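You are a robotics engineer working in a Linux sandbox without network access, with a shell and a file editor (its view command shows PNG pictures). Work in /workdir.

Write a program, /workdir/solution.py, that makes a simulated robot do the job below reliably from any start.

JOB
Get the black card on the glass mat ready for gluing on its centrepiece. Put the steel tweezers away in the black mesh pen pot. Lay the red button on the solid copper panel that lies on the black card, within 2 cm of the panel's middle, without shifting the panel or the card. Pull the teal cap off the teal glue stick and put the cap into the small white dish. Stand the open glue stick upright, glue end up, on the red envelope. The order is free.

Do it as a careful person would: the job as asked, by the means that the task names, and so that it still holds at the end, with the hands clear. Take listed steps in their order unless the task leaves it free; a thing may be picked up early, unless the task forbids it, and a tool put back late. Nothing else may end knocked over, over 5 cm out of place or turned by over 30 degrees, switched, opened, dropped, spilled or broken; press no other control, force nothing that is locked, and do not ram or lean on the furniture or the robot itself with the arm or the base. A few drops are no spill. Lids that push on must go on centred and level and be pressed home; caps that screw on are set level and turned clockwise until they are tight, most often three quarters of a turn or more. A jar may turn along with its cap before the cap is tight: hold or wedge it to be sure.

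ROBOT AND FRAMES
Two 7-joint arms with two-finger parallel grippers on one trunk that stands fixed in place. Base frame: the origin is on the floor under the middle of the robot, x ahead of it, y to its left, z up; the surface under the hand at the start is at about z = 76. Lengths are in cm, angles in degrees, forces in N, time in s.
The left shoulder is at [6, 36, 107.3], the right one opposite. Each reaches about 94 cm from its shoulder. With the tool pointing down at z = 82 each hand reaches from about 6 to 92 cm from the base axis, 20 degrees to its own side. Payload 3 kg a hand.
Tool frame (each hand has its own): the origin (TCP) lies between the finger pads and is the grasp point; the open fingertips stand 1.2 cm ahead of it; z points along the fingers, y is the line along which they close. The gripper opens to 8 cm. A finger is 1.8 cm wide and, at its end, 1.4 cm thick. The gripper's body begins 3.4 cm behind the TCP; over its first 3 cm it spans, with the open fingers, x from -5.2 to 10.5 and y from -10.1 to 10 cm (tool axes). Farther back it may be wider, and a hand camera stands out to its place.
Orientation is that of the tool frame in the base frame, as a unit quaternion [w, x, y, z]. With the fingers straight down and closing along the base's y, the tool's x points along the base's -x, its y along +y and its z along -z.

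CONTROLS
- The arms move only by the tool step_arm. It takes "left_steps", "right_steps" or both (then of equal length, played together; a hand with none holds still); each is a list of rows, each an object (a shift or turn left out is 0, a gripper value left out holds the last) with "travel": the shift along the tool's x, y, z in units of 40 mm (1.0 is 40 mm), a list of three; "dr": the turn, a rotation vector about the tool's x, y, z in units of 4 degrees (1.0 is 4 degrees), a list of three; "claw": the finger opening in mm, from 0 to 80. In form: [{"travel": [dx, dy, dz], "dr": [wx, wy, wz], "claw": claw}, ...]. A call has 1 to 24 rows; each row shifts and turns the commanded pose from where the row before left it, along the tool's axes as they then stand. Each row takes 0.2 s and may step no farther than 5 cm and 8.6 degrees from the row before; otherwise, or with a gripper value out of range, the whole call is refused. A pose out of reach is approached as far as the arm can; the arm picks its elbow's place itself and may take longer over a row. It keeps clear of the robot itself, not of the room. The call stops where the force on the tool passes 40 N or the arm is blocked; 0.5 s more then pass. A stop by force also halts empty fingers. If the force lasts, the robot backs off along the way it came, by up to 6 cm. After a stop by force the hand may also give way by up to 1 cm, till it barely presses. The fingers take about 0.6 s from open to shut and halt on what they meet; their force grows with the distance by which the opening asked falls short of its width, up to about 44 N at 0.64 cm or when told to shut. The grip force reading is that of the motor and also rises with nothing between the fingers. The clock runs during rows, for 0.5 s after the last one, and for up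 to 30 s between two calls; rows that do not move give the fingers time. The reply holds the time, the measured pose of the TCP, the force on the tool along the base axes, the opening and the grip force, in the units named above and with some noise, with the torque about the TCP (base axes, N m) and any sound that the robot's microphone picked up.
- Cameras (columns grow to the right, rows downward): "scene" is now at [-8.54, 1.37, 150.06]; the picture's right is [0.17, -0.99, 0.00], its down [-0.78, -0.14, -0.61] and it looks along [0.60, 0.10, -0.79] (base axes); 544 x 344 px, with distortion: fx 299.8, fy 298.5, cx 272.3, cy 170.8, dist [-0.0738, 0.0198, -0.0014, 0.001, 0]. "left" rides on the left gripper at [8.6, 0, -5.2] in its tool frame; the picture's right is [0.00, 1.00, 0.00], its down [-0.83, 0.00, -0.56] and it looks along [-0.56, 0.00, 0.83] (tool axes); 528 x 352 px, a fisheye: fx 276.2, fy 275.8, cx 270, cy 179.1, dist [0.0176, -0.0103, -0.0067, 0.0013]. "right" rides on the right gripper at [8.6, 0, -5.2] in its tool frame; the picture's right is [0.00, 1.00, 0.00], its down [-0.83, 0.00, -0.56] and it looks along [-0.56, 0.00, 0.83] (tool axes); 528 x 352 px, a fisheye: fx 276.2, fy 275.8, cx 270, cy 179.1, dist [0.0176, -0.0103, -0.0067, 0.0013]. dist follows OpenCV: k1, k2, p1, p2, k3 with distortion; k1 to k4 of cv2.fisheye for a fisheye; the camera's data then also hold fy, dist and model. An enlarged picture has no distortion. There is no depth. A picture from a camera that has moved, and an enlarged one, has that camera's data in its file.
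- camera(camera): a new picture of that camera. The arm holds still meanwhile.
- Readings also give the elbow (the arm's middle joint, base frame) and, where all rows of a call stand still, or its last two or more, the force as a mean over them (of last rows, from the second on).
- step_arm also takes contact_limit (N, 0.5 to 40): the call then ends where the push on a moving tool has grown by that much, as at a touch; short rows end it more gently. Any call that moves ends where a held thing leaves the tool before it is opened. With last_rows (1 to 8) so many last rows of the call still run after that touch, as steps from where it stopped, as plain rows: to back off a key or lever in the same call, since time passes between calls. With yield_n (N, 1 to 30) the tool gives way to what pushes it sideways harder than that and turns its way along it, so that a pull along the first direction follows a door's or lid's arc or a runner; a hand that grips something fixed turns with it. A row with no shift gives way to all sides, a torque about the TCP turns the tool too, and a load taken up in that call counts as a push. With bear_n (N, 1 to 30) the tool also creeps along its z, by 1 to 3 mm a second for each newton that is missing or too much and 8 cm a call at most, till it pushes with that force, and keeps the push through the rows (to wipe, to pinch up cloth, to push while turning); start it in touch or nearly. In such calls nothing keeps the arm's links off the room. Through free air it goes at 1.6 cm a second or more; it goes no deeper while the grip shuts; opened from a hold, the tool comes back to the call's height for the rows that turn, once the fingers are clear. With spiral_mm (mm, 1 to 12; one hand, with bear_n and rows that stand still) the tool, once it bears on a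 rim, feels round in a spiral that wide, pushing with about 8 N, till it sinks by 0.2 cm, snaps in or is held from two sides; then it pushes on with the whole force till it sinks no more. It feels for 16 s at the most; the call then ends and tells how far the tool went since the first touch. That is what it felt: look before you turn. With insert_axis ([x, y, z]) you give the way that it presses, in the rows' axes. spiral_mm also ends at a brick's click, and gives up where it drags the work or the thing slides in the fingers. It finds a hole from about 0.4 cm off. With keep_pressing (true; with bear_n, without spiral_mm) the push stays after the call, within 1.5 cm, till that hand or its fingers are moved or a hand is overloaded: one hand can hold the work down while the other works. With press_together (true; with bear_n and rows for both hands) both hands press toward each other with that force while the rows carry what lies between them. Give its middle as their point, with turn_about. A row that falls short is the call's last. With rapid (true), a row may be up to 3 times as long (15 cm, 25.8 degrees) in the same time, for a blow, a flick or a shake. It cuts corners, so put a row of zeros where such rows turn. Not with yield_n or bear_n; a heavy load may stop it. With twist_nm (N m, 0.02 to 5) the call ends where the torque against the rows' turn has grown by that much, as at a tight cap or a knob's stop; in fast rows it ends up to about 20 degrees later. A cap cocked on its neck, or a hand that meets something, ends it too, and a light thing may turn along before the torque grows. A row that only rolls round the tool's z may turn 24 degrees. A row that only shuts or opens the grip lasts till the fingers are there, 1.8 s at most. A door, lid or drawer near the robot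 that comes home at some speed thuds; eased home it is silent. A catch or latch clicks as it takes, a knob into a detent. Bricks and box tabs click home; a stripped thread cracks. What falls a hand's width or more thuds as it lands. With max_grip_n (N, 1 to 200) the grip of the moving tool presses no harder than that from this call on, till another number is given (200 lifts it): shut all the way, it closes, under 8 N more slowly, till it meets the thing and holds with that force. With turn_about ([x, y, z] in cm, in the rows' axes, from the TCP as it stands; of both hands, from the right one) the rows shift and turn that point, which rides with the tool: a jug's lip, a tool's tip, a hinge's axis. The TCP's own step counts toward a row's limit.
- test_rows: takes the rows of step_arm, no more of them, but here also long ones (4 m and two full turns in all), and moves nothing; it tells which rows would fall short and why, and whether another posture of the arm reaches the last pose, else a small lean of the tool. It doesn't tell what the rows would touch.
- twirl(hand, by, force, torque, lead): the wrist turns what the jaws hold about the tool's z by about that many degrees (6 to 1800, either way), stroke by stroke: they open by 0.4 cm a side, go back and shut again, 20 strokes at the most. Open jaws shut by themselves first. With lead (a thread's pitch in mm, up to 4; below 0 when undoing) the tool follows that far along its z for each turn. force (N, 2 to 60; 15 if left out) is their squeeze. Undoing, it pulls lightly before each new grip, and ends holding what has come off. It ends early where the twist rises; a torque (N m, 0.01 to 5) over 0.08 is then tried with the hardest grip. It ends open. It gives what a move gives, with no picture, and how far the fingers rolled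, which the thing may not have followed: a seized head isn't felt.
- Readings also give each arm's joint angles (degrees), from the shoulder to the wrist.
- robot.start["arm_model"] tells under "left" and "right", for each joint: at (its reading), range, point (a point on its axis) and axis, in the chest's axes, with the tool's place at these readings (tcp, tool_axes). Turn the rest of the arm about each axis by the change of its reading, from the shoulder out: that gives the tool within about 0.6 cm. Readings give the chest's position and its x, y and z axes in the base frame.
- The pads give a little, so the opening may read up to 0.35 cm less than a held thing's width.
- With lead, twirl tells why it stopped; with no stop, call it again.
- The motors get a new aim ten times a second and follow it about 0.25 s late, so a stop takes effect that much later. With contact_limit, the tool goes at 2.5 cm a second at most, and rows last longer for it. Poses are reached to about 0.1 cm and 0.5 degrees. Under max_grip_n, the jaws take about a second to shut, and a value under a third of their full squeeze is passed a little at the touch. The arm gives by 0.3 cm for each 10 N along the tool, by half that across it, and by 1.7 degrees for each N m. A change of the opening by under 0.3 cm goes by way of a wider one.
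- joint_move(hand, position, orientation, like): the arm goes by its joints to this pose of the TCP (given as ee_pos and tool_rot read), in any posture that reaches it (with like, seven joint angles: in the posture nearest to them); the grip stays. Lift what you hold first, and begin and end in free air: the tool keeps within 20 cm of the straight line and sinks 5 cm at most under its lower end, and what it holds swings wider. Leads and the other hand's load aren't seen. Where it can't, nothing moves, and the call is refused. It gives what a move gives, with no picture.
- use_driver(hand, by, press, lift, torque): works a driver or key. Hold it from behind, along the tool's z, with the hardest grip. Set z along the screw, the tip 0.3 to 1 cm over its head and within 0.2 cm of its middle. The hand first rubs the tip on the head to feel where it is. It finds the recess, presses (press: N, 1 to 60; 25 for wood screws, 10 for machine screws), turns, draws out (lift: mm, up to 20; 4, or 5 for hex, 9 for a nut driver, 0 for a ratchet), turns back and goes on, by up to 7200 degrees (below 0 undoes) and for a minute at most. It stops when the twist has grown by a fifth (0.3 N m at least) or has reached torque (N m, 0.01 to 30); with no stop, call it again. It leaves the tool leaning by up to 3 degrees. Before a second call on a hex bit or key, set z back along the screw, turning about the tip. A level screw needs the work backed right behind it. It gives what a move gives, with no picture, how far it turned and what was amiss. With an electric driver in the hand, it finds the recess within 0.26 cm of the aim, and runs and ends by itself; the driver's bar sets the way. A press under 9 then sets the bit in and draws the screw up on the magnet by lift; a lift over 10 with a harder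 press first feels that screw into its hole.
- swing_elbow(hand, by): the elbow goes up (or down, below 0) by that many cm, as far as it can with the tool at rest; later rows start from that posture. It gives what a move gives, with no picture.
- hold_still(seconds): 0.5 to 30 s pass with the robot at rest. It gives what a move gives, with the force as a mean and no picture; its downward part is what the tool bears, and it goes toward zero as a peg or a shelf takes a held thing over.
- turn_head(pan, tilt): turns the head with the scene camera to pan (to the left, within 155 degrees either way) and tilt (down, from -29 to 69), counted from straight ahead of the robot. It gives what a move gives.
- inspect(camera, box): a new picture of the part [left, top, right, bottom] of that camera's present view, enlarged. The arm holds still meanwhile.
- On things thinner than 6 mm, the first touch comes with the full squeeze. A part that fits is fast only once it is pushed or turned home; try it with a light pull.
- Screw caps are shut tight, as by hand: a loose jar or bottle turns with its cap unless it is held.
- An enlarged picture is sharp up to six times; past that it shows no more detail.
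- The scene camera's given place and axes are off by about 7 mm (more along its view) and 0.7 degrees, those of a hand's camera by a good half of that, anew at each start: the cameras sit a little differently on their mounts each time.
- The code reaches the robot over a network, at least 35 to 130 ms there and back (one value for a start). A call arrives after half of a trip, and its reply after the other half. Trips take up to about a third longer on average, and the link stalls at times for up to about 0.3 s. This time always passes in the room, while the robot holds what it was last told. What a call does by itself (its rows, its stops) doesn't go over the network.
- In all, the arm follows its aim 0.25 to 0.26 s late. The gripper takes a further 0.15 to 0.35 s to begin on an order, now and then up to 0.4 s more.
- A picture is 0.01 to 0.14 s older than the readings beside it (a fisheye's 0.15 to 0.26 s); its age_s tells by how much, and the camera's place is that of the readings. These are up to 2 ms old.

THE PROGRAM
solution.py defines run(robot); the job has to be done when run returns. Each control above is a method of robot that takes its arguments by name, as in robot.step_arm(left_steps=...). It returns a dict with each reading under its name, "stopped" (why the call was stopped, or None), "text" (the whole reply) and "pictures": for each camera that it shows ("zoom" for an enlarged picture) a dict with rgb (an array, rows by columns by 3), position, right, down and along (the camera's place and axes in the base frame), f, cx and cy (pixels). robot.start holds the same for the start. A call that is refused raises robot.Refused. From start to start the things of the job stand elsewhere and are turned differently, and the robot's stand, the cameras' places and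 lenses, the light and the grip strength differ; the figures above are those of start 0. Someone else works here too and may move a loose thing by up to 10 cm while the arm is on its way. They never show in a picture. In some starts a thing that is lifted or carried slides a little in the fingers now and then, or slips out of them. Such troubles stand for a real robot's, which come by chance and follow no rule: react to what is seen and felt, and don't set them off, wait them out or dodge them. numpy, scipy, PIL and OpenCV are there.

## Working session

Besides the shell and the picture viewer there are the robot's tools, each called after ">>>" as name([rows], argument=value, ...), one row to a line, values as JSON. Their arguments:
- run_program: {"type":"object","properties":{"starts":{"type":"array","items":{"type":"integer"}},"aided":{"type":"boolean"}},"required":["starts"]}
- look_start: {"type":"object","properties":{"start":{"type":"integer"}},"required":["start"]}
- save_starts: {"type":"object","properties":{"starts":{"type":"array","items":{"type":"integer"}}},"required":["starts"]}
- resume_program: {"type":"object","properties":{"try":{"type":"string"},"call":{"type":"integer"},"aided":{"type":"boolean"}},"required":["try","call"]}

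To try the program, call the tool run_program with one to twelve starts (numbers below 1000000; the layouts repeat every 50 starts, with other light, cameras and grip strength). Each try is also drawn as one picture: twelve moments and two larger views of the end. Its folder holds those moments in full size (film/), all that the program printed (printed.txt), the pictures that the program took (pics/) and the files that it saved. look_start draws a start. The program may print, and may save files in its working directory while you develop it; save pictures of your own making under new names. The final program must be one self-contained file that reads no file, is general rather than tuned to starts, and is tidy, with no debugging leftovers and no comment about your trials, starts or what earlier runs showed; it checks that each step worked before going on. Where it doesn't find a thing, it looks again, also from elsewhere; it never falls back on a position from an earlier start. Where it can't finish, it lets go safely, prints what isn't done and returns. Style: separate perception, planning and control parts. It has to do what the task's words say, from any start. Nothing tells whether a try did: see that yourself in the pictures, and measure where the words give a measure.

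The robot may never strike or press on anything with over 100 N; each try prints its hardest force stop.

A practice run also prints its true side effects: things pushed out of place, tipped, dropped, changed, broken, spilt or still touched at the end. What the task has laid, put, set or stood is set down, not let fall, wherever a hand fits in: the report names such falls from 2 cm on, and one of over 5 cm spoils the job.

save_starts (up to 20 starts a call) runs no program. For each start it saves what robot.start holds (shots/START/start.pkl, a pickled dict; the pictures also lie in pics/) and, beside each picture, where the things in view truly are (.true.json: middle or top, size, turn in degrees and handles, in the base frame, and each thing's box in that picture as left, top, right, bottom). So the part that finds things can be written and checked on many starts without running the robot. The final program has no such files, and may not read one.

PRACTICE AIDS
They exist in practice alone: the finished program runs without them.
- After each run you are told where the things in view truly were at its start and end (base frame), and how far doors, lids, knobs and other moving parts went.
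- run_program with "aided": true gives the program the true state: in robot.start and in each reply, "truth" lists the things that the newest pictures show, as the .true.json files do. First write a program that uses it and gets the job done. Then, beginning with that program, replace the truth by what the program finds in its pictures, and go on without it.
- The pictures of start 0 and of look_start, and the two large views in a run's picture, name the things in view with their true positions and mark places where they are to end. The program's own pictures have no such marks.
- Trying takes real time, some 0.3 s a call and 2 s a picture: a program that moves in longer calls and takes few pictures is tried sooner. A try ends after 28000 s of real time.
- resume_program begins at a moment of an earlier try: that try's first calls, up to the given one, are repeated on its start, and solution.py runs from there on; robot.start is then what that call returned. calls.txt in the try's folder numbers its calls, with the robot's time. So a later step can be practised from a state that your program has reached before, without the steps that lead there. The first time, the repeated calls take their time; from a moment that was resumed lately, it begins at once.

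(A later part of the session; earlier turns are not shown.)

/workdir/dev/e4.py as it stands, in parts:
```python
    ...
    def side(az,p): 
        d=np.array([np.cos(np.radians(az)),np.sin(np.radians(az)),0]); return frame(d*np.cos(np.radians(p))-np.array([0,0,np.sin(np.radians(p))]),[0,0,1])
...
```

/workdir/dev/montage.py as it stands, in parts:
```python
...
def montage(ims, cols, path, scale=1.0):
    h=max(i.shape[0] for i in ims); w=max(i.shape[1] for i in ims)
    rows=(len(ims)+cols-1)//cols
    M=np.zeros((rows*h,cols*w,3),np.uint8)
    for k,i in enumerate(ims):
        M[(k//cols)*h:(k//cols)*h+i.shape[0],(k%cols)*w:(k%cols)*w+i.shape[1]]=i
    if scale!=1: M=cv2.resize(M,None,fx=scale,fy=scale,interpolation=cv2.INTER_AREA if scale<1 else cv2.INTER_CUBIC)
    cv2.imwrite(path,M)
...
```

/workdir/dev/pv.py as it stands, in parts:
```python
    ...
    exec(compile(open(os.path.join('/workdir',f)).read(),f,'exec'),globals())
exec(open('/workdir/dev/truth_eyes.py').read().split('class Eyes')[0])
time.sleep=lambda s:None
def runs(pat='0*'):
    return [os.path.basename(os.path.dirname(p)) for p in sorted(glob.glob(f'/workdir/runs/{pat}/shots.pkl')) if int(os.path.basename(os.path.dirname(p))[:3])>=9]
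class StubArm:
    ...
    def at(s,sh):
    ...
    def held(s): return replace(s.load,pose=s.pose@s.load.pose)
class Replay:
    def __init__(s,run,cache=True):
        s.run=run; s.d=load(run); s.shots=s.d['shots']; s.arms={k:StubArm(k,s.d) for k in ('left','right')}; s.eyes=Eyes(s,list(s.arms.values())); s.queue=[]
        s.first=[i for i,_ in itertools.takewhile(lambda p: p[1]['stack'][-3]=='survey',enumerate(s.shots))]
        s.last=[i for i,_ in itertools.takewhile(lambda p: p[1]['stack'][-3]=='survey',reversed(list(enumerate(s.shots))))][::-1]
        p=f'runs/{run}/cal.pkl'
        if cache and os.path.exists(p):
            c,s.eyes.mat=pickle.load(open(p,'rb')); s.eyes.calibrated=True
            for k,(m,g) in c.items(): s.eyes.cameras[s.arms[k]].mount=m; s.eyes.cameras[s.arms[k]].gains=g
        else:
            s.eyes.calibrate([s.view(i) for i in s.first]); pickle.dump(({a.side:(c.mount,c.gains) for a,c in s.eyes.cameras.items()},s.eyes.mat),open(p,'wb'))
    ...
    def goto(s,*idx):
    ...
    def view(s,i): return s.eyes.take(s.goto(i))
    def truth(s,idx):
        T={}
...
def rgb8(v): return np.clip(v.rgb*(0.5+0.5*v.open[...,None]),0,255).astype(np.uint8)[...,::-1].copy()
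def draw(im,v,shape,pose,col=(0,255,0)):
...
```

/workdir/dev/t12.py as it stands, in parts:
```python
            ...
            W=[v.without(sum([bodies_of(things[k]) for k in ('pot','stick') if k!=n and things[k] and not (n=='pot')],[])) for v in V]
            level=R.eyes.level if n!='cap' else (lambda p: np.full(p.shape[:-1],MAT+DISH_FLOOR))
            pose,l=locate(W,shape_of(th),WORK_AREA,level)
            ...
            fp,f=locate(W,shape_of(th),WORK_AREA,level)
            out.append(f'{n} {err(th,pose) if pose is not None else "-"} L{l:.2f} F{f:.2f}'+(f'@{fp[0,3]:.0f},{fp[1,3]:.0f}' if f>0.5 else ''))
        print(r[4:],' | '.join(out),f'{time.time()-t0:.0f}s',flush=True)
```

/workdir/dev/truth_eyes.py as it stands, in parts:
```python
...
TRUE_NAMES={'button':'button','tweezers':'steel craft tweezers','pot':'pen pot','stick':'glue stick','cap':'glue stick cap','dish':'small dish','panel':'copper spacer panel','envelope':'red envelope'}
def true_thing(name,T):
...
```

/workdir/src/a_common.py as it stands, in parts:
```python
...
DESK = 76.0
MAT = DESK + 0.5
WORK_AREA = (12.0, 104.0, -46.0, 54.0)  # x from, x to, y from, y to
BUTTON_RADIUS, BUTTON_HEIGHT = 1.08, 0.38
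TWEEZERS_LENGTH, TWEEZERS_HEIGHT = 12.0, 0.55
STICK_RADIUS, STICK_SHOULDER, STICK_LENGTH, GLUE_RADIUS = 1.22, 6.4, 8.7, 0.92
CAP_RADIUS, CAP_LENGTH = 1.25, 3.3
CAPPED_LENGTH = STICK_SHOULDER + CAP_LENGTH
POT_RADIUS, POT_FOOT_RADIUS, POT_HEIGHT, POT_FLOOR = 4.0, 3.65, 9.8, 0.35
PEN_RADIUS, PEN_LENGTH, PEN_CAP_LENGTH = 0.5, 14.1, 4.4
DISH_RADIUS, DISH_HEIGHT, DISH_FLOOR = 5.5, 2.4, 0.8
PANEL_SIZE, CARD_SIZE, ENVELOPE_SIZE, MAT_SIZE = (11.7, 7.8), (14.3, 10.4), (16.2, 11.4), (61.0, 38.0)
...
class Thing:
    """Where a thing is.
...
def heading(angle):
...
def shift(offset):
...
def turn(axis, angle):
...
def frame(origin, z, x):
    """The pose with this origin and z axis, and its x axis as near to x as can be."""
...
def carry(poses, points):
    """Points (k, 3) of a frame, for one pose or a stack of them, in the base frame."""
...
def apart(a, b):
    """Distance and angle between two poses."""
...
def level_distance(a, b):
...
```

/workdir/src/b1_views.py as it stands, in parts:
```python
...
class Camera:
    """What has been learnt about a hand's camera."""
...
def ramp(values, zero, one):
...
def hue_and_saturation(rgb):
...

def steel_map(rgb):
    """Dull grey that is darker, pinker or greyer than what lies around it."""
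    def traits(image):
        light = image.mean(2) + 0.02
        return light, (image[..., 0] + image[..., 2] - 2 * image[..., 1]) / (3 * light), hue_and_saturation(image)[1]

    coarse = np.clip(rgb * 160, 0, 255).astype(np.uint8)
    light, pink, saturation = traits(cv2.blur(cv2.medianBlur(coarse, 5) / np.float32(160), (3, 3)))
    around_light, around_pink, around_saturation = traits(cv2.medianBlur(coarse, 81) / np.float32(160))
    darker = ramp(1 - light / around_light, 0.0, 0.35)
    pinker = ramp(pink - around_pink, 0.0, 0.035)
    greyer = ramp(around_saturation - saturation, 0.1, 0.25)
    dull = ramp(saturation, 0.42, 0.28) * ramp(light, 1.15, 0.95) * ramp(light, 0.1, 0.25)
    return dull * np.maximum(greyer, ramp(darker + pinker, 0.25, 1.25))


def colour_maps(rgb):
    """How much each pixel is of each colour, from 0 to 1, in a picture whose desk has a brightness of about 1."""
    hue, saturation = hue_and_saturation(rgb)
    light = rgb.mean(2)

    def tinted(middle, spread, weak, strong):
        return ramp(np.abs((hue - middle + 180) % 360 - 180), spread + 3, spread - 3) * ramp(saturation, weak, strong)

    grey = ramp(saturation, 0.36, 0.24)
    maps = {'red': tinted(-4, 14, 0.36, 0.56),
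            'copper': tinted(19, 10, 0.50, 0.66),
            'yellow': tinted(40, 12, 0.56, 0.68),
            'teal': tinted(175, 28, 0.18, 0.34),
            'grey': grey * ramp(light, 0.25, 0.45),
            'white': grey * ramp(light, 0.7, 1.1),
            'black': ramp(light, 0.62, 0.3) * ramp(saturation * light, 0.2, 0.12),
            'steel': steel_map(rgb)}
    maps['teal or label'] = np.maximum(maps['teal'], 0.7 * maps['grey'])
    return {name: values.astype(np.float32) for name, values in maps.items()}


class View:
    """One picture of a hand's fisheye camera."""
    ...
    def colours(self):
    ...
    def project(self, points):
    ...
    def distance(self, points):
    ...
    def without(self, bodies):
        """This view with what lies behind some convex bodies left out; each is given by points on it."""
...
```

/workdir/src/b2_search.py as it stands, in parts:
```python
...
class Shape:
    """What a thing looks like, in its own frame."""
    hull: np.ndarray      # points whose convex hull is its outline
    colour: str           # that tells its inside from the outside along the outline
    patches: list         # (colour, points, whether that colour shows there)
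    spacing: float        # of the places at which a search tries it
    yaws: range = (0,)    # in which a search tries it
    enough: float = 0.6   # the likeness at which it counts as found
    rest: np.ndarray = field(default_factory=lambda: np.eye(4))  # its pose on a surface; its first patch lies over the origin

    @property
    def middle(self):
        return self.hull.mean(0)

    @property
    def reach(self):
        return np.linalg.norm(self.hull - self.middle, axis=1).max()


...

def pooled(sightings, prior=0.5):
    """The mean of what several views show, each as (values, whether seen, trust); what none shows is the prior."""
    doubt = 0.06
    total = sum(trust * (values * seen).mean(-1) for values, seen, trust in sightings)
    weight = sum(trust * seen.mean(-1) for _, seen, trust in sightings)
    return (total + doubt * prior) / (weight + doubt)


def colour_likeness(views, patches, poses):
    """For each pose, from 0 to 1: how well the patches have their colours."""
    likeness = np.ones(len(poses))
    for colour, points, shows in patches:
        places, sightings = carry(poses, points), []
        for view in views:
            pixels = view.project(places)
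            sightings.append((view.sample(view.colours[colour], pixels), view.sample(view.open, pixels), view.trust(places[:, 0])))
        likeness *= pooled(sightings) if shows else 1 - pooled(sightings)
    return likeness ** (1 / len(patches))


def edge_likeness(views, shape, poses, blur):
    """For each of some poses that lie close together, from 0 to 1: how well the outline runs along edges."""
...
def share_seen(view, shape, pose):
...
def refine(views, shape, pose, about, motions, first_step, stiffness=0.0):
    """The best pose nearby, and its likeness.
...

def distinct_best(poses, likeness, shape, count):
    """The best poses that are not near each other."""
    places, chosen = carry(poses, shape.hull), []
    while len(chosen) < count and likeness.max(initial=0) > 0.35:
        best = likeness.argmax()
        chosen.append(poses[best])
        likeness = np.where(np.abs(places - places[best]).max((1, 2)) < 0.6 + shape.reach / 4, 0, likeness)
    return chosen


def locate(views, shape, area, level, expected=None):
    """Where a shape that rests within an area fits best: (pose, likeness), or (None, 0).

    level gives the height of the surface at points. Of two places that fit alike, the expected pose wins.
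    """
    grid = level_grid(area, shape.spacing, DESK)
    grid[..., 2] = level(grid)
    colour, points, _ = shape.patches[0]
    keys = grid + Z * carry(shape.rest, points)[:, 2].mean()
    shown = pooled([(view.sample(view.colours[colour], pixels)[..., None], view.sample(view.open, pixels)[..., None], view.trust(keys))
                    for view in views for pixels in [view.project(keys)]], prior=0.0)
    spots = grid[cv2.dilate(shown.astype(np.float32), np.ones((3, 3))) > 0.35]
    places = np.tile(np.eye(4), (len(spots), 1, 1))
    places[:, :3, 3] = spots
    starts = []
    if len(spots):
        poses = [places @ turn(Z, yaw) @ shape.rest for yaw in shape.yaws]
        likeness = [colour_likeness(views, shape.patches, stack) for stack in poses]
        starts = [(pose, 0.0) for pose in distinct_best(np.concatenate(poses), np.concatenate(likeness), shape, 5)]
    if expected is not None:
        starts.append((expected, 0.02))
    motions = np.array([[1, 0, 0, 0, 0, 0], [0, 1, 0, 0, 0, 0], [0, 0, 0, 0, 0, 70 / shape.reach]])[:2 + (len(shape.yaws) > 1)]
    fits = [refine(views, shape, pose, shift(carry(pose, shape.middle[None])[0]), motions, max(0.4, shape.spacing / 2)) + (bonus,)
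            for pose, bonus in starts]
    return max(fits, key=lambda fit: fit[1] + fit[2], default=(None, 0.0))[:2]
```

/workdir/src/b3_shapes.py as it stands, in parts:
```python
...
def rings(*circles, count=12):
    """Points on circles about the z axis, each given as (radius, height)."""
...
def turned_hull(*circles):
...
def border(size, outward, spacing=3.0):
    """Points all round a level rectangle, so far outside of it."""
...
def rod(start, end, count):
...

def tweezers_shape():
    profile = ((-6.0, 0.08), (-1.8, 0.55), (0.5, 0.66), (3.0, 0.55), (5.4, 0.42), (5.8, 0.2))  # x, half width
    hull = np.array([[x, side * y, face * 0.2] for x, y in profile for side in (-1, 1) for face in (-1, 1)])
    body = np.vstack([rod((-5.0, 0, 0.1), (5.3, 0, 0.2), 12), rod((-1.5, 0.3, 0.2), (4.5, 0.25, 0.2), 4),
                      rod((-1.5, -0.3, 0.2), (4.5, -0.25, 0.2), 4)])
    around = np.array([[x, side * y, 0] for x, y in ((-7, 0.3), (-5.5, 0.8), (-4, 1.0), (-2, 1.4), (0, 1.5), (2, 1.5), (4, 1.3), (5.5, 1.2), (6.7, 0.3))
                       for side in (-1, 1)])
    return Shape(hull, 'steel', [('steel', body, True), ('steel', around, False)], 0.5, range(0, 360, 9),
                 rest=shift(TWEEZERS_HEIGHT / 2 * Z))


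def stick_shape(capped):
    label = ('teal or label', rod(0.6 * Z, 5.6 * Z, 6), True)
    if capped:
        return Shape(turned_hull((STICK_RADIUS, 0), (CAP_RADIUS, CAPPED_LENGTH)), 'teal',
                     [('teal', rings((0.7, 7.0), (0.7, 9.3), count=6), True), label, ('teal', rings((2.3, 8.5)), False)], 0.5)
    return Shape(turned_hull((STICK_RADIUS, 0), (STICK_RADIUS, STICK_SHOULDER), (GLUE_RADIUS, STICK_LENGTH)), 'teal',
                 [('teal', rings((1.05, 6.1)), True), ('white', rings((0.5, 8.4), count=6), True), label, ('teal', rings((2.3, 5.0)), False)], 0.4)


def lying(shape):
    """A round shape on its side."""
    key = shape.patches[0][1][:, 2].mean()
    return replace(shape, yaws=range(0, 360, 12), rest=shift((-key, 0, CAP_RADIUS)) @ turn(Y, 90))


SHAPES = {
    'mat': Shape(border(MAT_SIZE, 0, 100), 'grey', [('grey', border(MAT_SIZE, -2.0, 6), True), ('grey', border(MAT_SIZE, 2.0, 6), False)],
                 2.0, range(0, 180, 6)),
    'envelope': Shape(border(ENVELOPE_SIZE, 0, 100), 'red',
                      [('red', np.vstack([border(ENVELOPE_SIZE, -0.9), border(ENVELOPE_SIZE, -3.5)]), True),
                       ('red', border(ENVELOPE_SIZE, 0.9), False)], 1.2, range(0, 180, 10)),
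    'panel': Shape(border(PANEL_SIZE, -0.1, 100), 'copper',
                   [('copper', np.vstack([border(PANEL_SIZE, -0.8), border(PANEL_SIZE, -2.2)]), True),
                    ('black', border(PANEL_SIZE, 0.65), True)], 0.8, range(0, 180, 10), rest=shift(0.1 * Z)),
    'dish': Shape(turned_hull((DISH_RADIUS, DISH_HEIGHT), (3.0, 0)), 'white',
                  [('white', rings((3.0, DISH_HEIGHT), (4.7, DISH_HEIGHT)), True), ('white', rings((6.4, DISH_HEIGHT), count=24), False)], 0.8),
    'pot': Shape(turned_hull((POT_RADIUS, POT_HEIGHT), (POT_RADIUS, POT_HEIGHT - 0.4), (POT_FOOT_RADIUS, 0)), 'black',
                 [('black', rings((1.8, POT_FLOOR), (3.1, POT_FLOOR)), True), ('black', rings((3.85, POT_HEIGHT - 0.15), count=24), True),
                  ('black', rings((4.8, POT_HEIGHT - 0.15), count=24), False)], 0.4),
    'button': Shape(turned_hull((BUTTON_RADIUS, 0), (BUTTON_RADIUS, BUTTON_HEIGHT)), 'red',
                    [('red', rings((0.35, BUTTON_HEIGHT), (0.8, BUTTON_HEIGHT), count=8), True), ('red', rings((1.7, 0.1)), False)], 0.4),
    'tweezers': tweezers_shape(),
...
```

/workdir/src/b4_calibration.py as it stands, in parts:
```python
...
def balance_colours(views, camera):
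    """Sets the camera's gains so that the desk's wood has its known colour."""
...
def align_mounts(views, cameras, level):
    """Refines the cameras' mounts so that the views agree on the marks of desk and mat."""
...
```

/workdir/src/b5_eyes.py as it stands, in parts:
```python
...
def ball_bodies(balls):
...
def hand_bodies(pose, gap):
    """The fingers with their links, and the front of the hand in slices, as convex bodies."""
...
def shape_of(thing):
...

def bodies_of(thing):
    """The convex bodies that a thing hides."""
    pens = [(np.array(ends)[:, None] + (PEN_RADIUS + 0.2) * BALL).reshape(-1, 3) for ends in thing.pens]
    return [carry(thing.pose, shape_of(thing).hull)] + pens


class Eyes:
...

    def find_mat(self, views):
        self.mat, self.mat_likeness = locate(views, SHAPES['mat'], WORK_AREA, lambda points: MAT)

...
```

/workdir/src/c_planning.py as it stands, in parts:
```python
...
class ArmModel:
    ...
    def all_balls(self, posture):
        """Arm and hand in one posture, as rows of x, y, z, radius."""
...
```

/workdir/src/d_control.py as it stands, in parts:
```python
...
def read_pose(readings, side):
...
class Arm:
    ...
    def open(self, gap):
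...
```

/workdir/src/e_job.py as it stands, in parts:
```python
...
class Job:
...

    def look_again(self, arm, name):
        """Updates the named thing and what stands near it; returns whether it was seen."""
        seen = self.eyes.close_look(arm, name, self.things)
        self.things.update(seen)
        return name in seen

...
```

View /workdir/view/a.png

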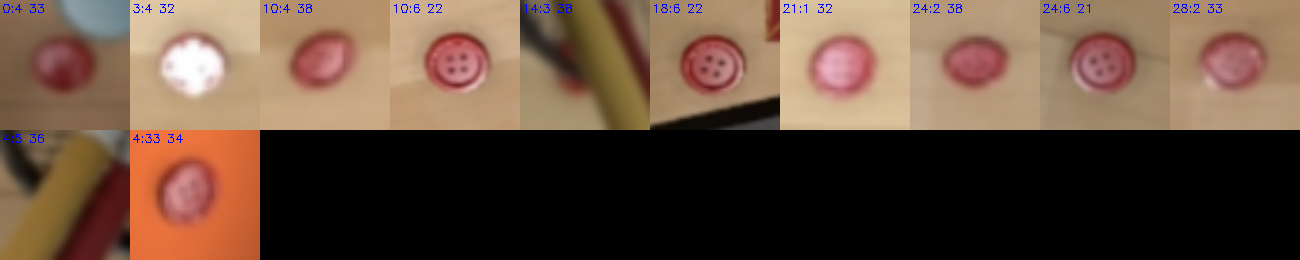

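```bash
cd /workdir && python3 - <<'E'
p='src/b1_views.py'; s=open(p).read()
a=s.index('def steel_map'); b=s.index('def colour_maps')
s=s[:a]+'''def steel_map(rgb):
    """Dull grey that is darker and more purple than the mat around it, or that crosses something coloured."""
    coarse = np.clip(rgb * 160, 1, 255).astype(np.uint8)
    smooth = cv2.blur(cv2.medianBlur(coarse, 5) / np.float32(160), (3, 3))
    red, green, blue = np.moveaxis(np.log(smooth * 160 / cv2.medianBlur(coarse, 81)), -1, 0)
    on_mat = ramp(green, -0.05, -0.22) * (0.3 + 0.7 * ramp(np.minimum(red, blue) - green, 0.0, 0.04))
    saturation, light = hue_and_saturation(smooth)[1], smooth.mean(2)
    on_colour = ramp(cv2.morphologyEx(saturation, cv2.MORPH_CLOSE, np.ones((41, 41))), 0.28, 0.38) * ramp(light, 1.1, 0.9)
    steel = np.maximum(on_mat, on_colour) * ramp(saturation, 0.3, 0.2) * ramp(light, 0.12, 0.24)
    return cv2.morphologyEx(steel, cv2.MORPH_OPEN, np.ones((3, 3)))


'''+s[b:]
s=s.replace("'red': tinted(-4, 14, 0.36, 0.56)","'red': tinted(-4, 14, 0.24, 0.38)")
s=s.replace("    maps['teal or label']","    maps['red or glare'] = np.maximum(maps['red'], 0.6 * ramp(light, 1.3, 1.5))\n    maps['teal or label']")
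s=s.replace("'white': grey * ramp(light, 0.7, 1.1)","'white': grey * ramp(light, 0.75, 1.15)")
open(p,'w').write(s)
p='src/b3_shapes.py'; s=open(p).read()
s=s.replace("[('red', rings((0.35, BUTTON_HEIGHT), (0.8, BUTTON_HEIGHT), count=8), True), ('red', rings((1.7, 0.1)), False)]","[('red or glare', rings((0.35, BUTTON_HEIGHT), (0.8, BUTTON_HEIGHT), count=8), True), ('red', rings((1.7, 0.1)), False)]")
open(p,'w').write(s)
E
cat > dev/t14.py <<'E'
from pv import *
ims=[]; n=sys.argv[1]; col=SHAPES[n].colour if n in SHAPES else 'teal'
for r in sys.argv[2:]:
    R=Replay(r); V=[R.view(i) for i in R.first]; th=true_thing(n,R.truth(R.first)); S=shape_of(th)
    pose,l=locate(V,S,WORK_AREA,R.eyes.level); print(r,pose[:3,3]-th.at,l,[colour_likeness(V,[p],pose[None])[0].round(2) for p in S.patches],edge_likeness(V,S,pose[None],0))
    for v in sorted(V,key=lambda v:v.distance(th.at))[:3]:
        c=v.project(carry(th.pose,S.middle[None]))[0]; rad=int(S.reach*1.3*v.focal[0]/v.distance(th.at+5*Z))
        for im in (draw(draw(rgb8(v),v,S,th.pose,(255,0,0)),v,S,pose),np.dstack([(v.colours[col]*255).astype(np.uint8)]*3)):
            ims.append(cv2.resize(cv2.getRectSubPix(im,(2*rad,2*rad),tuple(c)),(260,260)))
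montage(ims,6,'view/a.png')
E
dev/py dev/t14.py pot 009_start0 009_start3 010_start18; dev/py dev/t12.py tweezers 2>&1 | grep tweez
```

```text
009_start0 [-0.3  -0.05  0.  ] 0.6742315090682585 [np.float64(0.84), np.float64(0.87), np.float64(0.5)] [0.64]
009_start3 [-0.25 -0.2   0.  ] 0.6096419723758606 [np.float64(0.74), np.float64(0.64), np.float64(0.72)] [0.53]
010_start18 [0.1  0.25 0.  ] 0.7478897153465 [np.float64(0.9), np.float64(0.87), np.float64(0.72)] [0.68]
start0 tweezers 41.72/-63 L0.78 F0.78@74,-44 6s
start1 tweezers 66.50/38 L0.52 F0.52@16,-30 6s
start2 tweezers 0.45/1 L0.66 F0.64@16,-31 6s
start3 tweezers 49.19/32 L0.62 F0.62@92,34 7s
start10 tweezers 48.22/35 L0.62 F0.62@103,33 6s
start12 tweezers 49.05/-143 L0.66 F0.66@87,34 6s
start12 tweezers 49.05/-143 L0.66 F0.66@87,34 6s
start14 tweezers 48.23/35 L0.60 F0.60@103,33 4s
start18 tweezers 0.33/1 L0.66 F0.63@87,40 5s
start21 tweezers 48.88/-144 L0.65 F0.65@87,34 6s
start24 tweezers 41.49/-62 L0.82 F0.82@68,-44 6s
start28 tweezers 41.36/-62 L0.76 F0.76@68,-43 6s
start4 tweezers 48.33/33 L0.63 F0.63@92,34 8s
```

View /workdir/view/a.png

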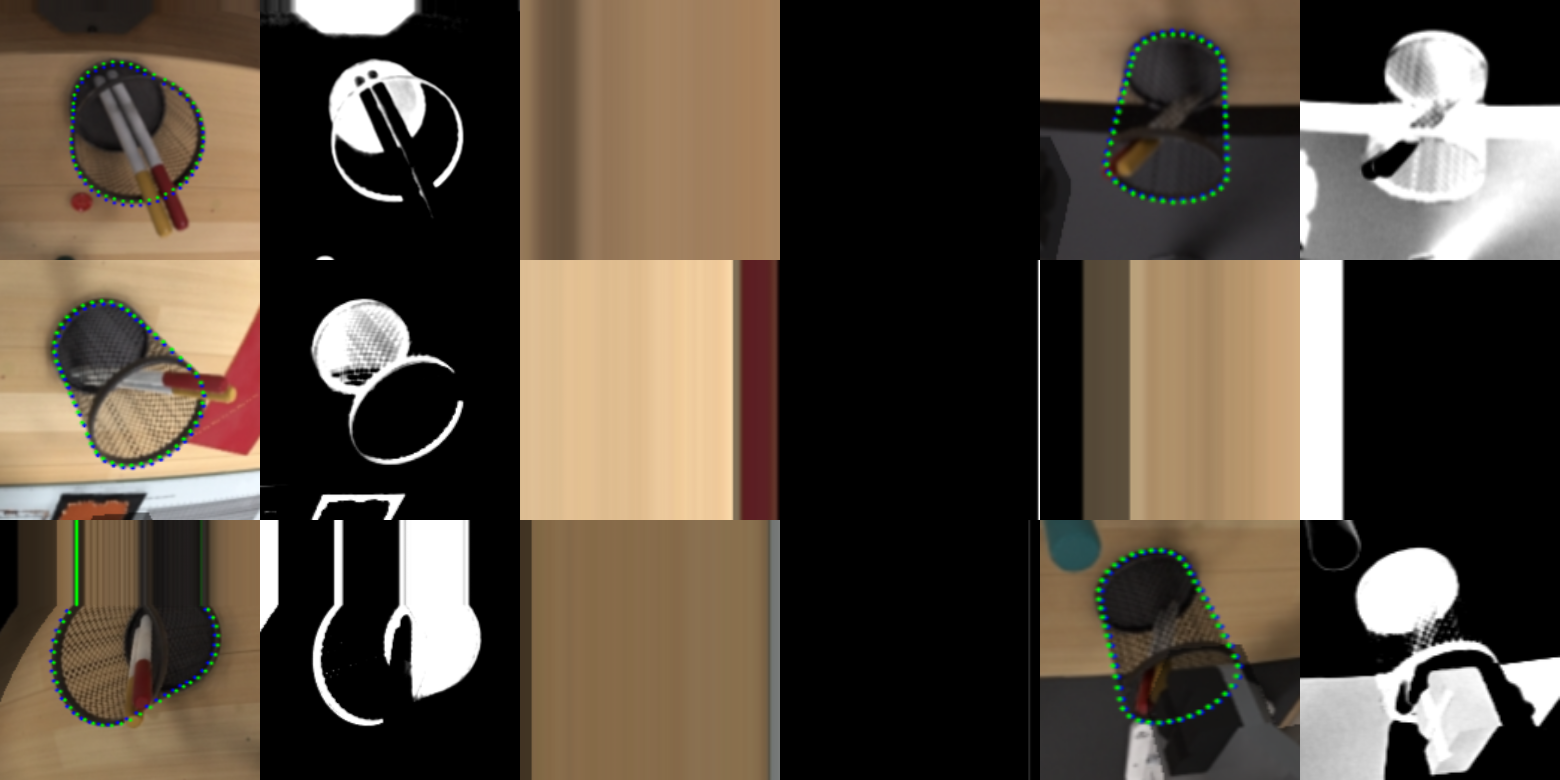

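```bash
cd /workdir && python3 - <<'E'
p='src/b2_search.py'; s=open(p).read()
s=s.replace("def pooled(sightings, prior=0.5):","def pooled(sightings, prior=0.25):")
s=s.replace("    doubt = 0.06\n","    doubt = 0.04\n")
open(p,'w').write(s)
p='src/b3_shapes.py'; s=open(p).read()
s=s.replace("('black', rings((4.8, POT_HEIGHT - 0.15), count=24), False)","('black', rings((5.0, 0), count=24), False)")
open(p,'w').write(s)
p='src/b5_eyes.py'; s=open(p).read()
s=s.replace('''    def find_mat(self, views):''','''    def area(self):
        x, y, _ = self.mat[:3, 3]
        return x - 49, x + 22, y - 44, y + 42

    def find_mat(self, views):''')
open(p,'w').write(s)
E
sed -i 's/WORK_AREA/R.eyes.area()/g' dev/t12.py; sed -i "s/L{l:.2f} F/L{l:.2f}'+(f'({\" \".join(f\"{colour_likeness(W0,[p],pose[None])[0]:.2f}\" for p in shape_of(th).patches)})' if len(names)<3 else '')+f' F/; s/            level=R.eyes.level/            W0=W; level=R.eyes.level/" dev/t12.py
(dev/py dev/t12.py button,pot > /tmp/o1 2>&1 &  dev/py dev/t12.py tweezers |grep tweez > /tmp/o2 2>&1; wait); cat /tmp/o1 /tmp/o2
```

```text
start0 button 0.04 L0.77(0.89 0.99) F0.67@46,38 | pot 0.35 L0.73(0.84 0.87 0.84) F0.29 2s
start0 button 0.09 L0.92(0.98 0.99) F0.67@46,38 | pot 0.41 L0.71(0.84 0.85 0.83) F0.28 2s
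start1 button 0.22 L0.87(0.93 0.99) F0.59@38,17 | pot 0.06 L0.69(0.71 0.72 0.89) F0.21 2s
start1 button 0.08 L0.89(0.97 0.99) F0.59@49,29 | pot 0.08 L0.68(0.74 0.70 0.87) F0.20 2s
start2 button 0.18 L0.75(0.82 0.99) F0.59@33,18 | pot 0.24 L0.69(0.87 0.69 0.84) F0.49 2s
start2 button 0.05 L0.91(0.99 0.99) F0.60@37,34 | pot 0.11 L0.68(0.88 0.75 0.83) F0.48 2s
start3 button 0.04 L0.63(0.53 1.00) F0.62@81,-33 | pot 0.36 L0.62(0.74 0.63 0.86) F0.30 2s
start3 button 0.11 L0.88(0.97 1.00) F0.61@81,-33 | pot 0.18 L0.64(0.81 0.69 0.83) F0.31 2s
start10 button 0.04 L0.84(0.94 1.00) F0.58@38,25 | pot 0.07 L0.73(0.89 0.80 0.88) F0.32 2s
start10 button 0.10 L0.92(0.97 0.98) F0.58@38,25 | pot 0.04 L0.72(0.90 0.76 0.89) F0.31 3s
start12 button 0.26 L0.74(0.75 0.98) F0.57@31,12 | pot 0.07 L0.71(0.89 0.91 0.84) F0.38 3s
start12 button 0.26 L0.74(0.75 0.98) F0.57@31,12 | pot 0.07 L0.71(0.89 0.91 0.84) F0.38 3s
start14 button 0.05 L0.86(0.94 1.00) F0.57@32,18 | pot 0.03 L0.66(0.78 0.60 0.96) F0.31 3s
start14 button 0.13 L0.87(0.96 0.97) F0.57@32,18 | pot 0.03 L0.65(0.80 0.61 0.93) F0.32 3s
start18 button 0.20 L0.77(0.83 0.98) F0.62@75,-28 | pot 0.25 L0.77(0.90 0.87 0.85) F0.37 3s
start18 button 0.09 L0.92(0.99 0.99) F0.62@75,-28 | pot 0.23 L0.74(0.91 0.84 0.84) F0.37 3s
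start21 button 0.13 L0.79(0.93 1.00) F0.61@76,-33 | pot 0.07 L0.69(0.80 0.69 0.93) F0.37 3s
start21  0s
start24 button 0.08 L0.87(0.96 1.00) F0.59@76,-23 | pot 0.03 L0.71(0.77 0.82 0.86) F0.36 3s
start24 button 0.04 L0.89(0.99 0.98) F0.60@76,-23 | pot 0.07 L0.71(0.76 0.82 0.89) F0.36 3s
start28 button 0.06 L0.81(0.92 1.00) F0.59@76,-23 | pot 0.06 L0.71(0.79 0.91 0.86) F0.36 3s
start28 button 0.14 L0.93(0.99 0.99) F0.59@76,-23 | pot 0.09 L0.73(0.83 0.90 0.86) F0.37 3s
start4 button 0.14 L0.83(0.95 0.99) F0.59@46,17 | pot 0.15 L0.68(0.73 0.68 0.92) F0.42 3s
start4 button 0.15 L0.90(0.96 1.00) F0.62@80,-33 | pot 0.08 L0.67(0.75 0.66 0.90) F0.43 3s
start0 tweezers 0.29/1 L0.64(0.77 0.90) F0.46 4s
start1 tweezers 0.09/1 L0.53(0.59 0.82) F0.46 4s
start2 tweezers 0.43/1 L0.65(0.80 0.90) F0.57@54,10 4s
start3 tweezers 25.79/-62 L0.58(0.52 0.92) F0.58@57,5 4s
start10 tweezers 32.85/-157 L0.55(0.46 0.92) F0.55@61,8 4s
start12 tweezers 0.37/1 L0.63(0.78 0.89) F0.51@53,5 5s
start12 tweezers 0.37/1 L0.63(0.78 0.89) F0.51@53,5 4s
start14 tweezers 32.80/-157 L0.56(0.49 0.93) F0.56@61,8 5s
start18 tweezers 0.35/1 L0.66(0.80 0.91) F0.56@74,-30 5s
start21 tweezers 0.14/1 L0.64(0.81 0.90) F0.58@46,8 5s
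start24 tweezers 0.34/1 L0.65(0.80 0.92) F0.54@74,-21 5s
start28 tweezers 0.54/1 L0.67(0.83 0.90) F0.56@74,-25 5s
start4 tweezers 32.51/-157 L0.56(0.51 0.91) F0.56@51,8 4s
```

```bash
cd /workdir && python3 - <<'E'
import re
p='src/b2_search.py'; s=open(p).read()
s=s.replace("    patches: list         # (colour, points, whether that colour shows there)","    patches: list         # (colour, points, weight); a weight below 0 means that the colour does not belong there")
s=s.replace("    for colour, points, shows in patches:","    for colour, points, weight in patches:")
s=s.replace("        likeness *= pooled(sightings) if shows else 1 - pooled(sightings)","        likeness *= np.maximum(0, (weight < 0) + weight * pooled(sightings, prior=0.25 * (weight > 0)))")
s=s.replace("    enough: float = 0.6   # the likeness at which it counts as found\n","")
s=s.replace("    yaws: range = (0,)    # in which","    enough: float         # the likeness at which it counts as found\n    yaws: range = (0,)    # in which")
open(p,'w').write(s)
p='src/b3_shapes.py'; s=open(p).read()
s=s[:s.index('def tweezers_shape')]+'''def tweezers_shape():
    profile = ((-6.0, 0.08), (-1.8, 0.55), (0.5, 0.66), (3.0, 0.55), (5.4, 0.42), (5.8, 0.2))  # x, half width
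    hull = np.array([[x, side * y, face * 0.2] for x, y in profile for side in (-1, 1) for face in (-1, 1)])
    body = np.vstack([rod((-5.0, 0, 0.1), (5.3, 0, 0.2), 12), rod((-1.5, 0.3, 0.2), (4.5, 0.25, 0.2), 4),
                      rod((-1.5, -0.3, 0.2), (4.5, -0.25, 0.2), 4)])
    beside = ((-7, 0.3), (-5.5, 0.8), (-4, 1.0), (-2, 1.4), (0, 1.5), (2, 1.5), (4, 1.3), (5.5, 1.2), (6.7, 0.3))
    around = np.array([[x, side * y, 0] for x, y in beside for side in (-1, 1)])
    return Shape(hull, 'steel', [('steel', body, 1), ('steel', around, -1)], 0.5, 0.5, range(0, 360, 9), shift(TWEEZERS_HEIGHT / 2 * Z))


def stick_shape(capped):
    label = ('teal or label', rod(0.6 * Z, 5.6 * Z, 6), 1)
    if capped:
        hull = turned_hull((STICK_RADIUS, 0), (CAP_RADIUS, CAPPED_LENGTH))
        patches = [('teal', rings((0.7, 7.0), (0.7, 9.3), count=6), 1), label, ('teal', rings((2.3, 8.5)), -1)]
    else:
        hull = turned_hull((STICK_RADIUS, 0), (STICK_RADIUS, STICK_SHOULDER), (GLUE_RADIUS, STICK_LENGTH))
        patches = [('teal', rings((1.05, 6.1)), 1), ('white', rings((0.5, 8.4), count=6), 1), label, ('teal', rings((2.3, 5.0)), -1)]
    return Shape(hull, 'teal', patches, 0.45, 0.48)


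def lying(shape):
    """A round shape on its side."""
    key = shape.patches[0][1][:, 2].mean()
    return replace(shape, yaws=range(0, 360, 12), rest=shift((-key, 0, CAP_RADIUS)) @ turn(Y, 90))


def sheet_shape(size, colour, surround, spacing, rest=0.0):
    """A flat rectangle; surround is the patch just outside of it."""
    inside = np.vstack([border(size, -size[1] / 12, size[1] / 4), border(size, -size[1] / 3.5, size[1] / 4)])
    return Shape(border(size, 0, 100), colour, [(colour, inside, 1), surround], spacing, 0.62, range(0, 180, 10), shift(rest * Z))


SHAPES = {
    'mat': sheet_shape(MAT_SIZE, 'grey', ('grey', border(MAT_SIZE, 3.0, 8), -1), 3.0),
    'envelope': sheet_shape(ENVELOPE_SIZE, 'red', ('red', border(ENVELOPE_SIZE, 0.9), -1.5), 1.2),
    'panel': sheet_shape(PANEL_SIZE, 'copper', ('black', border(PANEL_SIZE, 0.65), 1), 0.8, rest=0.1),
    'dish': Shape(turned_hull((DISH_RADIUS, DISH_HEIGHT), (3.0, 0)), 'white',
                  [('white', rings((3.0, DISH_HEIGHT), (4.7, DISH_HEIGHT)), 1), ('white', rings((6.4, DISH_HEIGHT), count=24), -0.7)], 0.8, 0.58),
    'pot': Shape(turned_hull((POT_RADIUS, POT_HEIGHT), (POT_RADIUS, POT_HEIGHT - 0.4), (POT_FOOT_RADIUS, 0)), 'black',
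                 [('black', rings((1.8, POT_FLOOR), (3.1, POT_FLOOR)), 1), ('black', rings((3.85, POT_HEIGHT - 0.15), count=24), 1),
                  ('black', rings((5.0, 0), count=24), -1)], 0.4, 0.53),
    'button': Shape(turned_hull((BUTTON_RADIUS, 0), (BUTTON_RADIUS, BUTTON_HEIGHT)), 'red',
                    [('red or glare', rings((0.35, BUTTON_HEIGHT), (0.8, BUTTON_HEIGHT), count=8), 1), ('red', rings((1.7, 0.1)), -3)], 0.4, 0.55),
    'tweezers': tweezers_shape(),
    'capped stick': stick_shape(True),
    'open stick': stick_shape(False),
    'cap': Shape(turned_hull((CAP_RADIUS, -CAP_LENGTH / 2), (CAP_RADIUS, CAP_LENGTH / 2)), 'teal',
                 [('teal', rings((0.7, -1.1), (0.7, 1.1), count=6), 1), ('teal', rings((2.4, 0.5)), -1)], 0.5, 0.58,
                 rest=shift(CAP_LENGTH / 2 * Z)),
}

# A pen stands on the pot's floor by the wall and leans on the far side of the rim; its z points to its cap.
PEN_POSES = np.array([frame(foot, 3.02 * heading(bearing) + POT_HEIGHT * Z - foot, Z)
                      for bearing in range(0, 360, 3) for skew in range(-48, 49, 6)
                      for foot in [0.64 * Z - 2.95 * heading(bearing - skew)]])
PEN_PATCHES = [[(colour, rings(*((0.3, PEN_LENGTH - back) for back in (0.4, 1.6, 2.8, 4.0)), count=4), 1),
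                ('grey', rings(*((0.25, height) for height in (2.5, 4.5, 6.5, 8.0, 9.2)), count=3), 1),
                (colour, rings((1.2, PEN_LENGTH - 1), (1.2, PEN_LENGTH - 3), count=6), -0.7)] for colour in ('red', 'yellow')]
'''
open(p,'w').write(s)
p='src/b5_eyes.py'; s=open(p).read()
s=s[:s.index('class Eyes')]+'''def find_pens(views, pot, before):
    """(foot, top) of each pen in the pot. They lean as they did before unless the views tell otherwise."""
    poses, pens = shift(pot.at) @ PEN_POSES, []
    ends = carry(poses, np.array([0 * Z, PEN_LENGTH * Z]))
    for index, patches in enumerate(PEN_PATCHES):
        likeness = colour_likeness(views, patches, poses)
        if before is not None:
            change = np.abs(ends - (np.array(before.pens[index]) + pot.at - before.at)).max((1, 2))
            likeness -= 0.08 * np.minimum(change, 3.0)
        pens.append(tuple(ends[likeness.argmax()]))
    return pens


class Eyes:
    """Takes pictures with the hands' cameras and finds the things in them."""

    NEAR = 14.0  # how far a close look searches around the place where a thing was

    def __init__(self, robot, arms):
        self.robot, self.arms = robot, arms
        self.cameras = {arm: Camera() for arm in arms}
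        self.mat = None

    def take(self, arm):
        """A view without the robot itself in it."""
        time.sleep(0.3)  # a picture is older than the readings beside it
        view = View(self.robot.camera(camera=arm.side)['pictures'][arm.side], self.cameras[arm])
        bodies = hand_bodies(arm.pose, arm.gap)
        for other in self.arms:
            if other is not arm:
                bodies += hand_bodies(other.pose, other.gap) + ball_bodies(other.model.all_balls(other.posture))
        return view.without(bodies)

    def loads(self):
        return [body for arm in self.arms if arm.load for body in bodies_of(arm.held())]

    def level(self, points, dish=None):
        """The height of the desk, the mat or the dish's floor under points."""
        local = (points - self.mat[:3, 3]) @ self.mat[:3, :2]
        levels = np.where((np.abs(local) < np.divide(MAT_SIZE, 2)).all(-1), MAT, DESK)
        if dish is not None:
            levels = np.where(level_distance(points, dish.at) < DISH_RADIUS - 0.5, dish.at[2] + DISH_FLOOR, levels)
        return levels

    def area(self, around=None):
        """The free part of the desk, or what of it lies near a point."""
        x, y, _ = self.mat[:3, 3]
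        low, high = np.array([x - 49, y - 44]), np.array([x + 22, y + 42])
        if around is not None:
            low, high = np.maximum(low, around[:2] - self.NEAR), np.minimum(high, around[:2] + self.NEAR)
        return low[0], high[0], low[1], high[1]

    def calibrate(self, views):
        """Learns the cameras' colours and mounts and the mat's place, once. Returns whether these are known."""
        if self.mat is None:
            for camera in self.cameras.values():
                balance_colours(views, camera)
            mat, likeness = locate(views, SHAPES['mat'], WORK_AREA, lambda points: MAT)
            if likeness < SHAPES['mat'].enough:
                return False
            self.mat = mat
            align_mounts(views, list(self.cameras.values()), self.level)
            self.mat = refine(views, SHAPES['mat'], mat, mat, level_motions(SHAPES['mat']), 0.4)[0]
        return True

    def find(self, views, forms, area, things):
        """The thing in whichever of its forms fits best, if any fits well enough. things: what was believed."""
        before, fits = things.get(forms[0].name), []
        dish = things.get('dish') if forms[0].name in ('cap', 'button') else None
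        for form in forms:
            shape = shape_of(form)
            alike = before is not None and (before.capped, before.upright) == (form.capped, form.upright)
            expected = resting(before.pose, shape, self.level(before.at, dish)) if alike else None
            pose, likeness = locate(views, shape, area, lambda points: self.level(points, dish), expected)
            self.log.append((form.name, form.capped, form.upright, pose, likeness))
            if likeness > shape.enough and max(share_seen(view, shape, pose) for view in views) > 0.3:
                fits.append((likeness - shape.enough, replace(form, pose=pose)))
        if not fits:
            return None
        thing = max(fits, key=lambda fit: fit[0])[1]
        if thing.name == 'pot':
            thing.pens = find_pens(views, thing, before)
        return thing

    log = []

    def survey(self, views, things, held):
        """All the things that the views show, the tall ones first since they hide others."""
        views, found = [view.without(self.loads()) for view in views], {}
        for name in ('pot', 'stick', 'dish', 'cap', 'envelope', 'panel', 'button', 'tweezers'):
            if name in held or name == 'cap' and 'stick' in found and found['stick'].capped:
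                continue
            thing = self.find(views, forms_of(name), self.area(), {**things, **found})
            if thing is not None:
                found[name] = thing
                if name in ('pot', 'stick', 'cap'):
                    views = [view.without(bodies_of(thing)) for view in views]
        return found

    def close_look(self, arm, name, things):
        """The named thing, if a new picture shows it near its place, and the tall things in view."""
        view, found = self.take(arm).without(self.loads()), {}
        for other in dict.fromkeys(('pot', 'stick', name)):
            if other in things:
                before = things[other]
                thing = self.find([view], [before], self.area(before.at), things)
                if thing is not None and (other == name or level_distance(thing.at, before.at) > 1.5):
                    found[other] = thing
                if other == name:
                    break
                view = view.without(bodies_of(found.get(other, before)))
        return found
'''
s=s.replace('''def bodies_of(thing):''','''def forms_of(name):
    """The ways in which a thing may be found: standing or lying, with or without its cap."""
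    poses = [np.eye(4), turn(Y, 90)] if name in ('stick', 'cap') else [np.eye(4)]
    return [Thing(name, pose, capped) for pose in poses for capped in (False, True)[:1 + (name == 'stick')]]


def resting(pose, shape, level):
    """The pose nearest to this one in which the shape rests at a level."""
    swing = pose[:3, :3] @ shape.rest[:3, :3].T
    yaw = np.degrees(np.arctan2(swing[1, 0] - swing[0, 1], swing[0, 0] + swing[1, 1]))
    rested = turn(Z, yaw if len(shape.yaws) > 1 else 0) @ shape.rest
    rested[:3, 3] = pose[0, 3], pose[1, 3], level + shape.rest[2, 3]
    return rested


def bodies_of(thing):''')
open(p,'w').write(s)
p='src/b2_search.py'; s=open(p).read()
s=s.replace('''    motions = np.array([[1, 0, 0, 0, 0, 0], [0, 1, 0, 0, 0, 0], [0, 0, 0, 0, 0, 70 / shape.reach]])[:2 + (len(shape.yaws) > 1)]
''','').replace("[0]), motions, max(","[0]), level_motions(shape), max(")
s=s.replace('''def distinct_best(''','''def level_motions(shape):
    """The ways in which a shape can move on the desk and look different."""
    return np.diag([1, 1, 0, 0, 0, 70 / shape.reach])[[0, 1, 5] if len(shape.yaws) > 1 else [0, 1]]


def distinct_best(''')
open(p,'w').write(s)
p='dev/pv.py'; s=open(p).read()
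s=s.replace("; s.eyes.calibrated=True","")
open(p,'w').write(s)
E
rm runs/*/cal.pkl
cat > dev/t15.py <<'E'
from pv import *
# close looks with a perturbed prior
rng=np.random.default_rng(0); BAD=[]; from collections import defaultdict; St=defaultdict(list)
def target(R,i):
    sh=R.shots[i]; l=sh['loads'].get(sh['side'])
    if l: return {'button':'panel','tweezers':'pot','stick':'envelope','cap':'dish'}[l[0]]
    tool=read_pose(sh['state'],sh['side']); T=R.truth(range(i+1))
    c=[(np.linalg.norm(np.cross(t.at+(6*Z if n=='stick' else 0)-tool[:3,3],tool[:3,2]))+0.2*np.linalg.norm(t.at-tool[:3,3])+(3 if n=='cap' else 0),n) for n in ('button','tweezers','stick','cap') for t in [true_thing(n,T)] if t is not None and not (n=='cap' and true_thing('stick',T).capped)]
    return min(c)[1]
for r in runs(sys.argv[1]):
    R=Replay(r)
    for i,sh in enumerate(R.shots):
        if sh['stack'][-3]!='look_again': continue
        n=target(R,i); T=R.truth(range(i+1)); held=[l[0] for l in sh['loads'].values()]
        things={k:t for k in TRUE_NAMES for t in [true_thing(k,T)] if t is not None and k not in held}
        if 'stick' in things and things['stick'].capped: things.pop('cap',None)
        th=things[n]
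        if n=='tweezers' and th.at[2]>78: continue
        off=heading(rng.uniform(0,360))*rng.choice([0.3,3,9]); prior=dict(things); prior[n]=replace(th,pose=shift(off)@th.pose,pens=[(a+off,b+off) for a,b in th.pens])
        arm=R.goto(i); R.eyes.log.clear(); t0=time.time(); f=R.eyes.close_look(arm,n,prior); dt=time.time()-t0
        _,_,_,pose,L=R.eyes.log[-1]; e=level_distance(pose[:3,3],th.at) if pose is not None else 99; a=apart(pose,th.pose)[1] if n=='tweezers' and pose is not None else 0
        dz=pose[2,3]-th.at[2] if pose is not None else 0
        pe=np.abs(np.subtract(f['pot'].pens,th.pens)).max() if n=='pot' and n in f else 0
        v=R.view(i); key=n+('_open' if n=='stick' and not th.capped else '')+('_near' if np.linalg.norm(arm.pose[:3,3]-th.at)<(9 if n not in('pot','stick') else 14) else '')
        St[key].append((e,a,L,pe,dt))
        extra=[k for k in f if k!=n]
        if n not in f or e>0.45 or a>4 or pe>1 or extra or abs(dz)>.3:
            print(r,i,key,'found' if n in f else 'MISSED',f'e {e:.2f} a {a:.0f} dz {dz:.1f} L {L:.2f} pens {pe:.1f}',[(k,(f[k].at-things[k].at)) for k in extra])
            im=draw(rgb8(v),v,shape_of(th),th.pose,(255,0,0)); cv2.putText(im,f'{r} {i} {n}',(40,15),0,0.5,(0,255,255))
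            if pose is not None: draw(im,v,shape_of(th),pose)
            BAD.append(im)
for k,s in sorted(St.items()): s=np.array(s); print(f'{k:16}',len(s),'err',np.percentile(s[:,0],[50,90,100]),'ang',s[:,1].max().round(1),'L',np.percentile(s[:,2],[0,10,50]),'pens',s[:,3].max().round(1),'t',s[:,4].mean().round(1))
if BAD: montage(BAD[:12],4,'view/a.png',0.75)
E
dev/py dev/t15.py '0*'
```

```text
009_start0 19 tweezers found e 13.97 a 126 dz -0.5 L 0.75 pens 0.0 []
009_start0 20 tweezers_near MISSED e 19.45 a 108 dz -0.0 L 0.46 pens 0.0 []
009_start0 24 pot_near MISSED e 0.14 a 0 dz 0.0 L 0.51 pens 0.0 []Traceback (most recent call last):
  File "/workdir/dev/t15.py", line 20, in <module>
    arm=R.goto(i); R.eyes.log.clear(); t0=time.time(); f=R.eyes.close_look(arm,n,prior); dt=time.time()-t0
                                                         ~~~~~~~~~~~~~~~~~^^^^^^^^^^^^^
  File "/workdir/src/b5_eyes.py", line 150, in close_look
    thing = self.find([view], [before], self.area(before.at), things)
                                        ~~~~~~~~~^^^^^^^^^^^
  File "/workdir/src/b5_eyes.py", line 91, in area
    x, y, _ = self.mat[:3, 3]
              ~~~~~~~~^^^^^^^
TypeError: 'NoneType' object is not subscriptable
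```

```bash
cd /workdir && rm -f runs/*/cal.pkl && cat > dev/t16.py <<'E'
from pv import *
for r in runs()[:5]:
    R=Replay(r,False); V=[R.view(i) for i in R.first]; t0=time.time(); pose,l=locate(V,SHAPES['mat'],WORK_AREA,lambda p:MAT)
    print(r,pose[:3,3]-true_thing('panel',R.truth(R.first)).at,l,R.eyes.mat is None,time.time()-t0,[colour_likeness(V,[p],pose[None])[0].round(2) for p in SHAPES['mat'].patches],edge_likeness(V,SHAPES['mat'],pose[None],0))
E
dev/py dev/t16.py
```

```text
009_start0 [10.35  0.03  0.  ] 0.8428236130529032 False 2.636352062225342 [np.float64(0.81), np.float64(0.98)] [0.8]
009_start1 [9.8  0.92 0.  ] 0.6164943869748415 True 2.5302786827087402 [np.float64(0.79), np.float64(0.95)] [0.44]
009_start2 [10.38  0.11  0.  ] 0.8332249644450102 False 2.7401909828186035 [np.float64(0.81), np.float64(0.98)] [0.77]
009_start3 [10.39  0.05  0.  ] 0.865497843578127 False 2.7511239051818848 [np.float64(0.82), np.float64(0.97)] [0.84]
010_start10 [10.24  0.14  0.  ] 0.8259906592619852 False 3.5324153900146484 [np.float64(0.78), np.float64(0.97)] [0.78]
```

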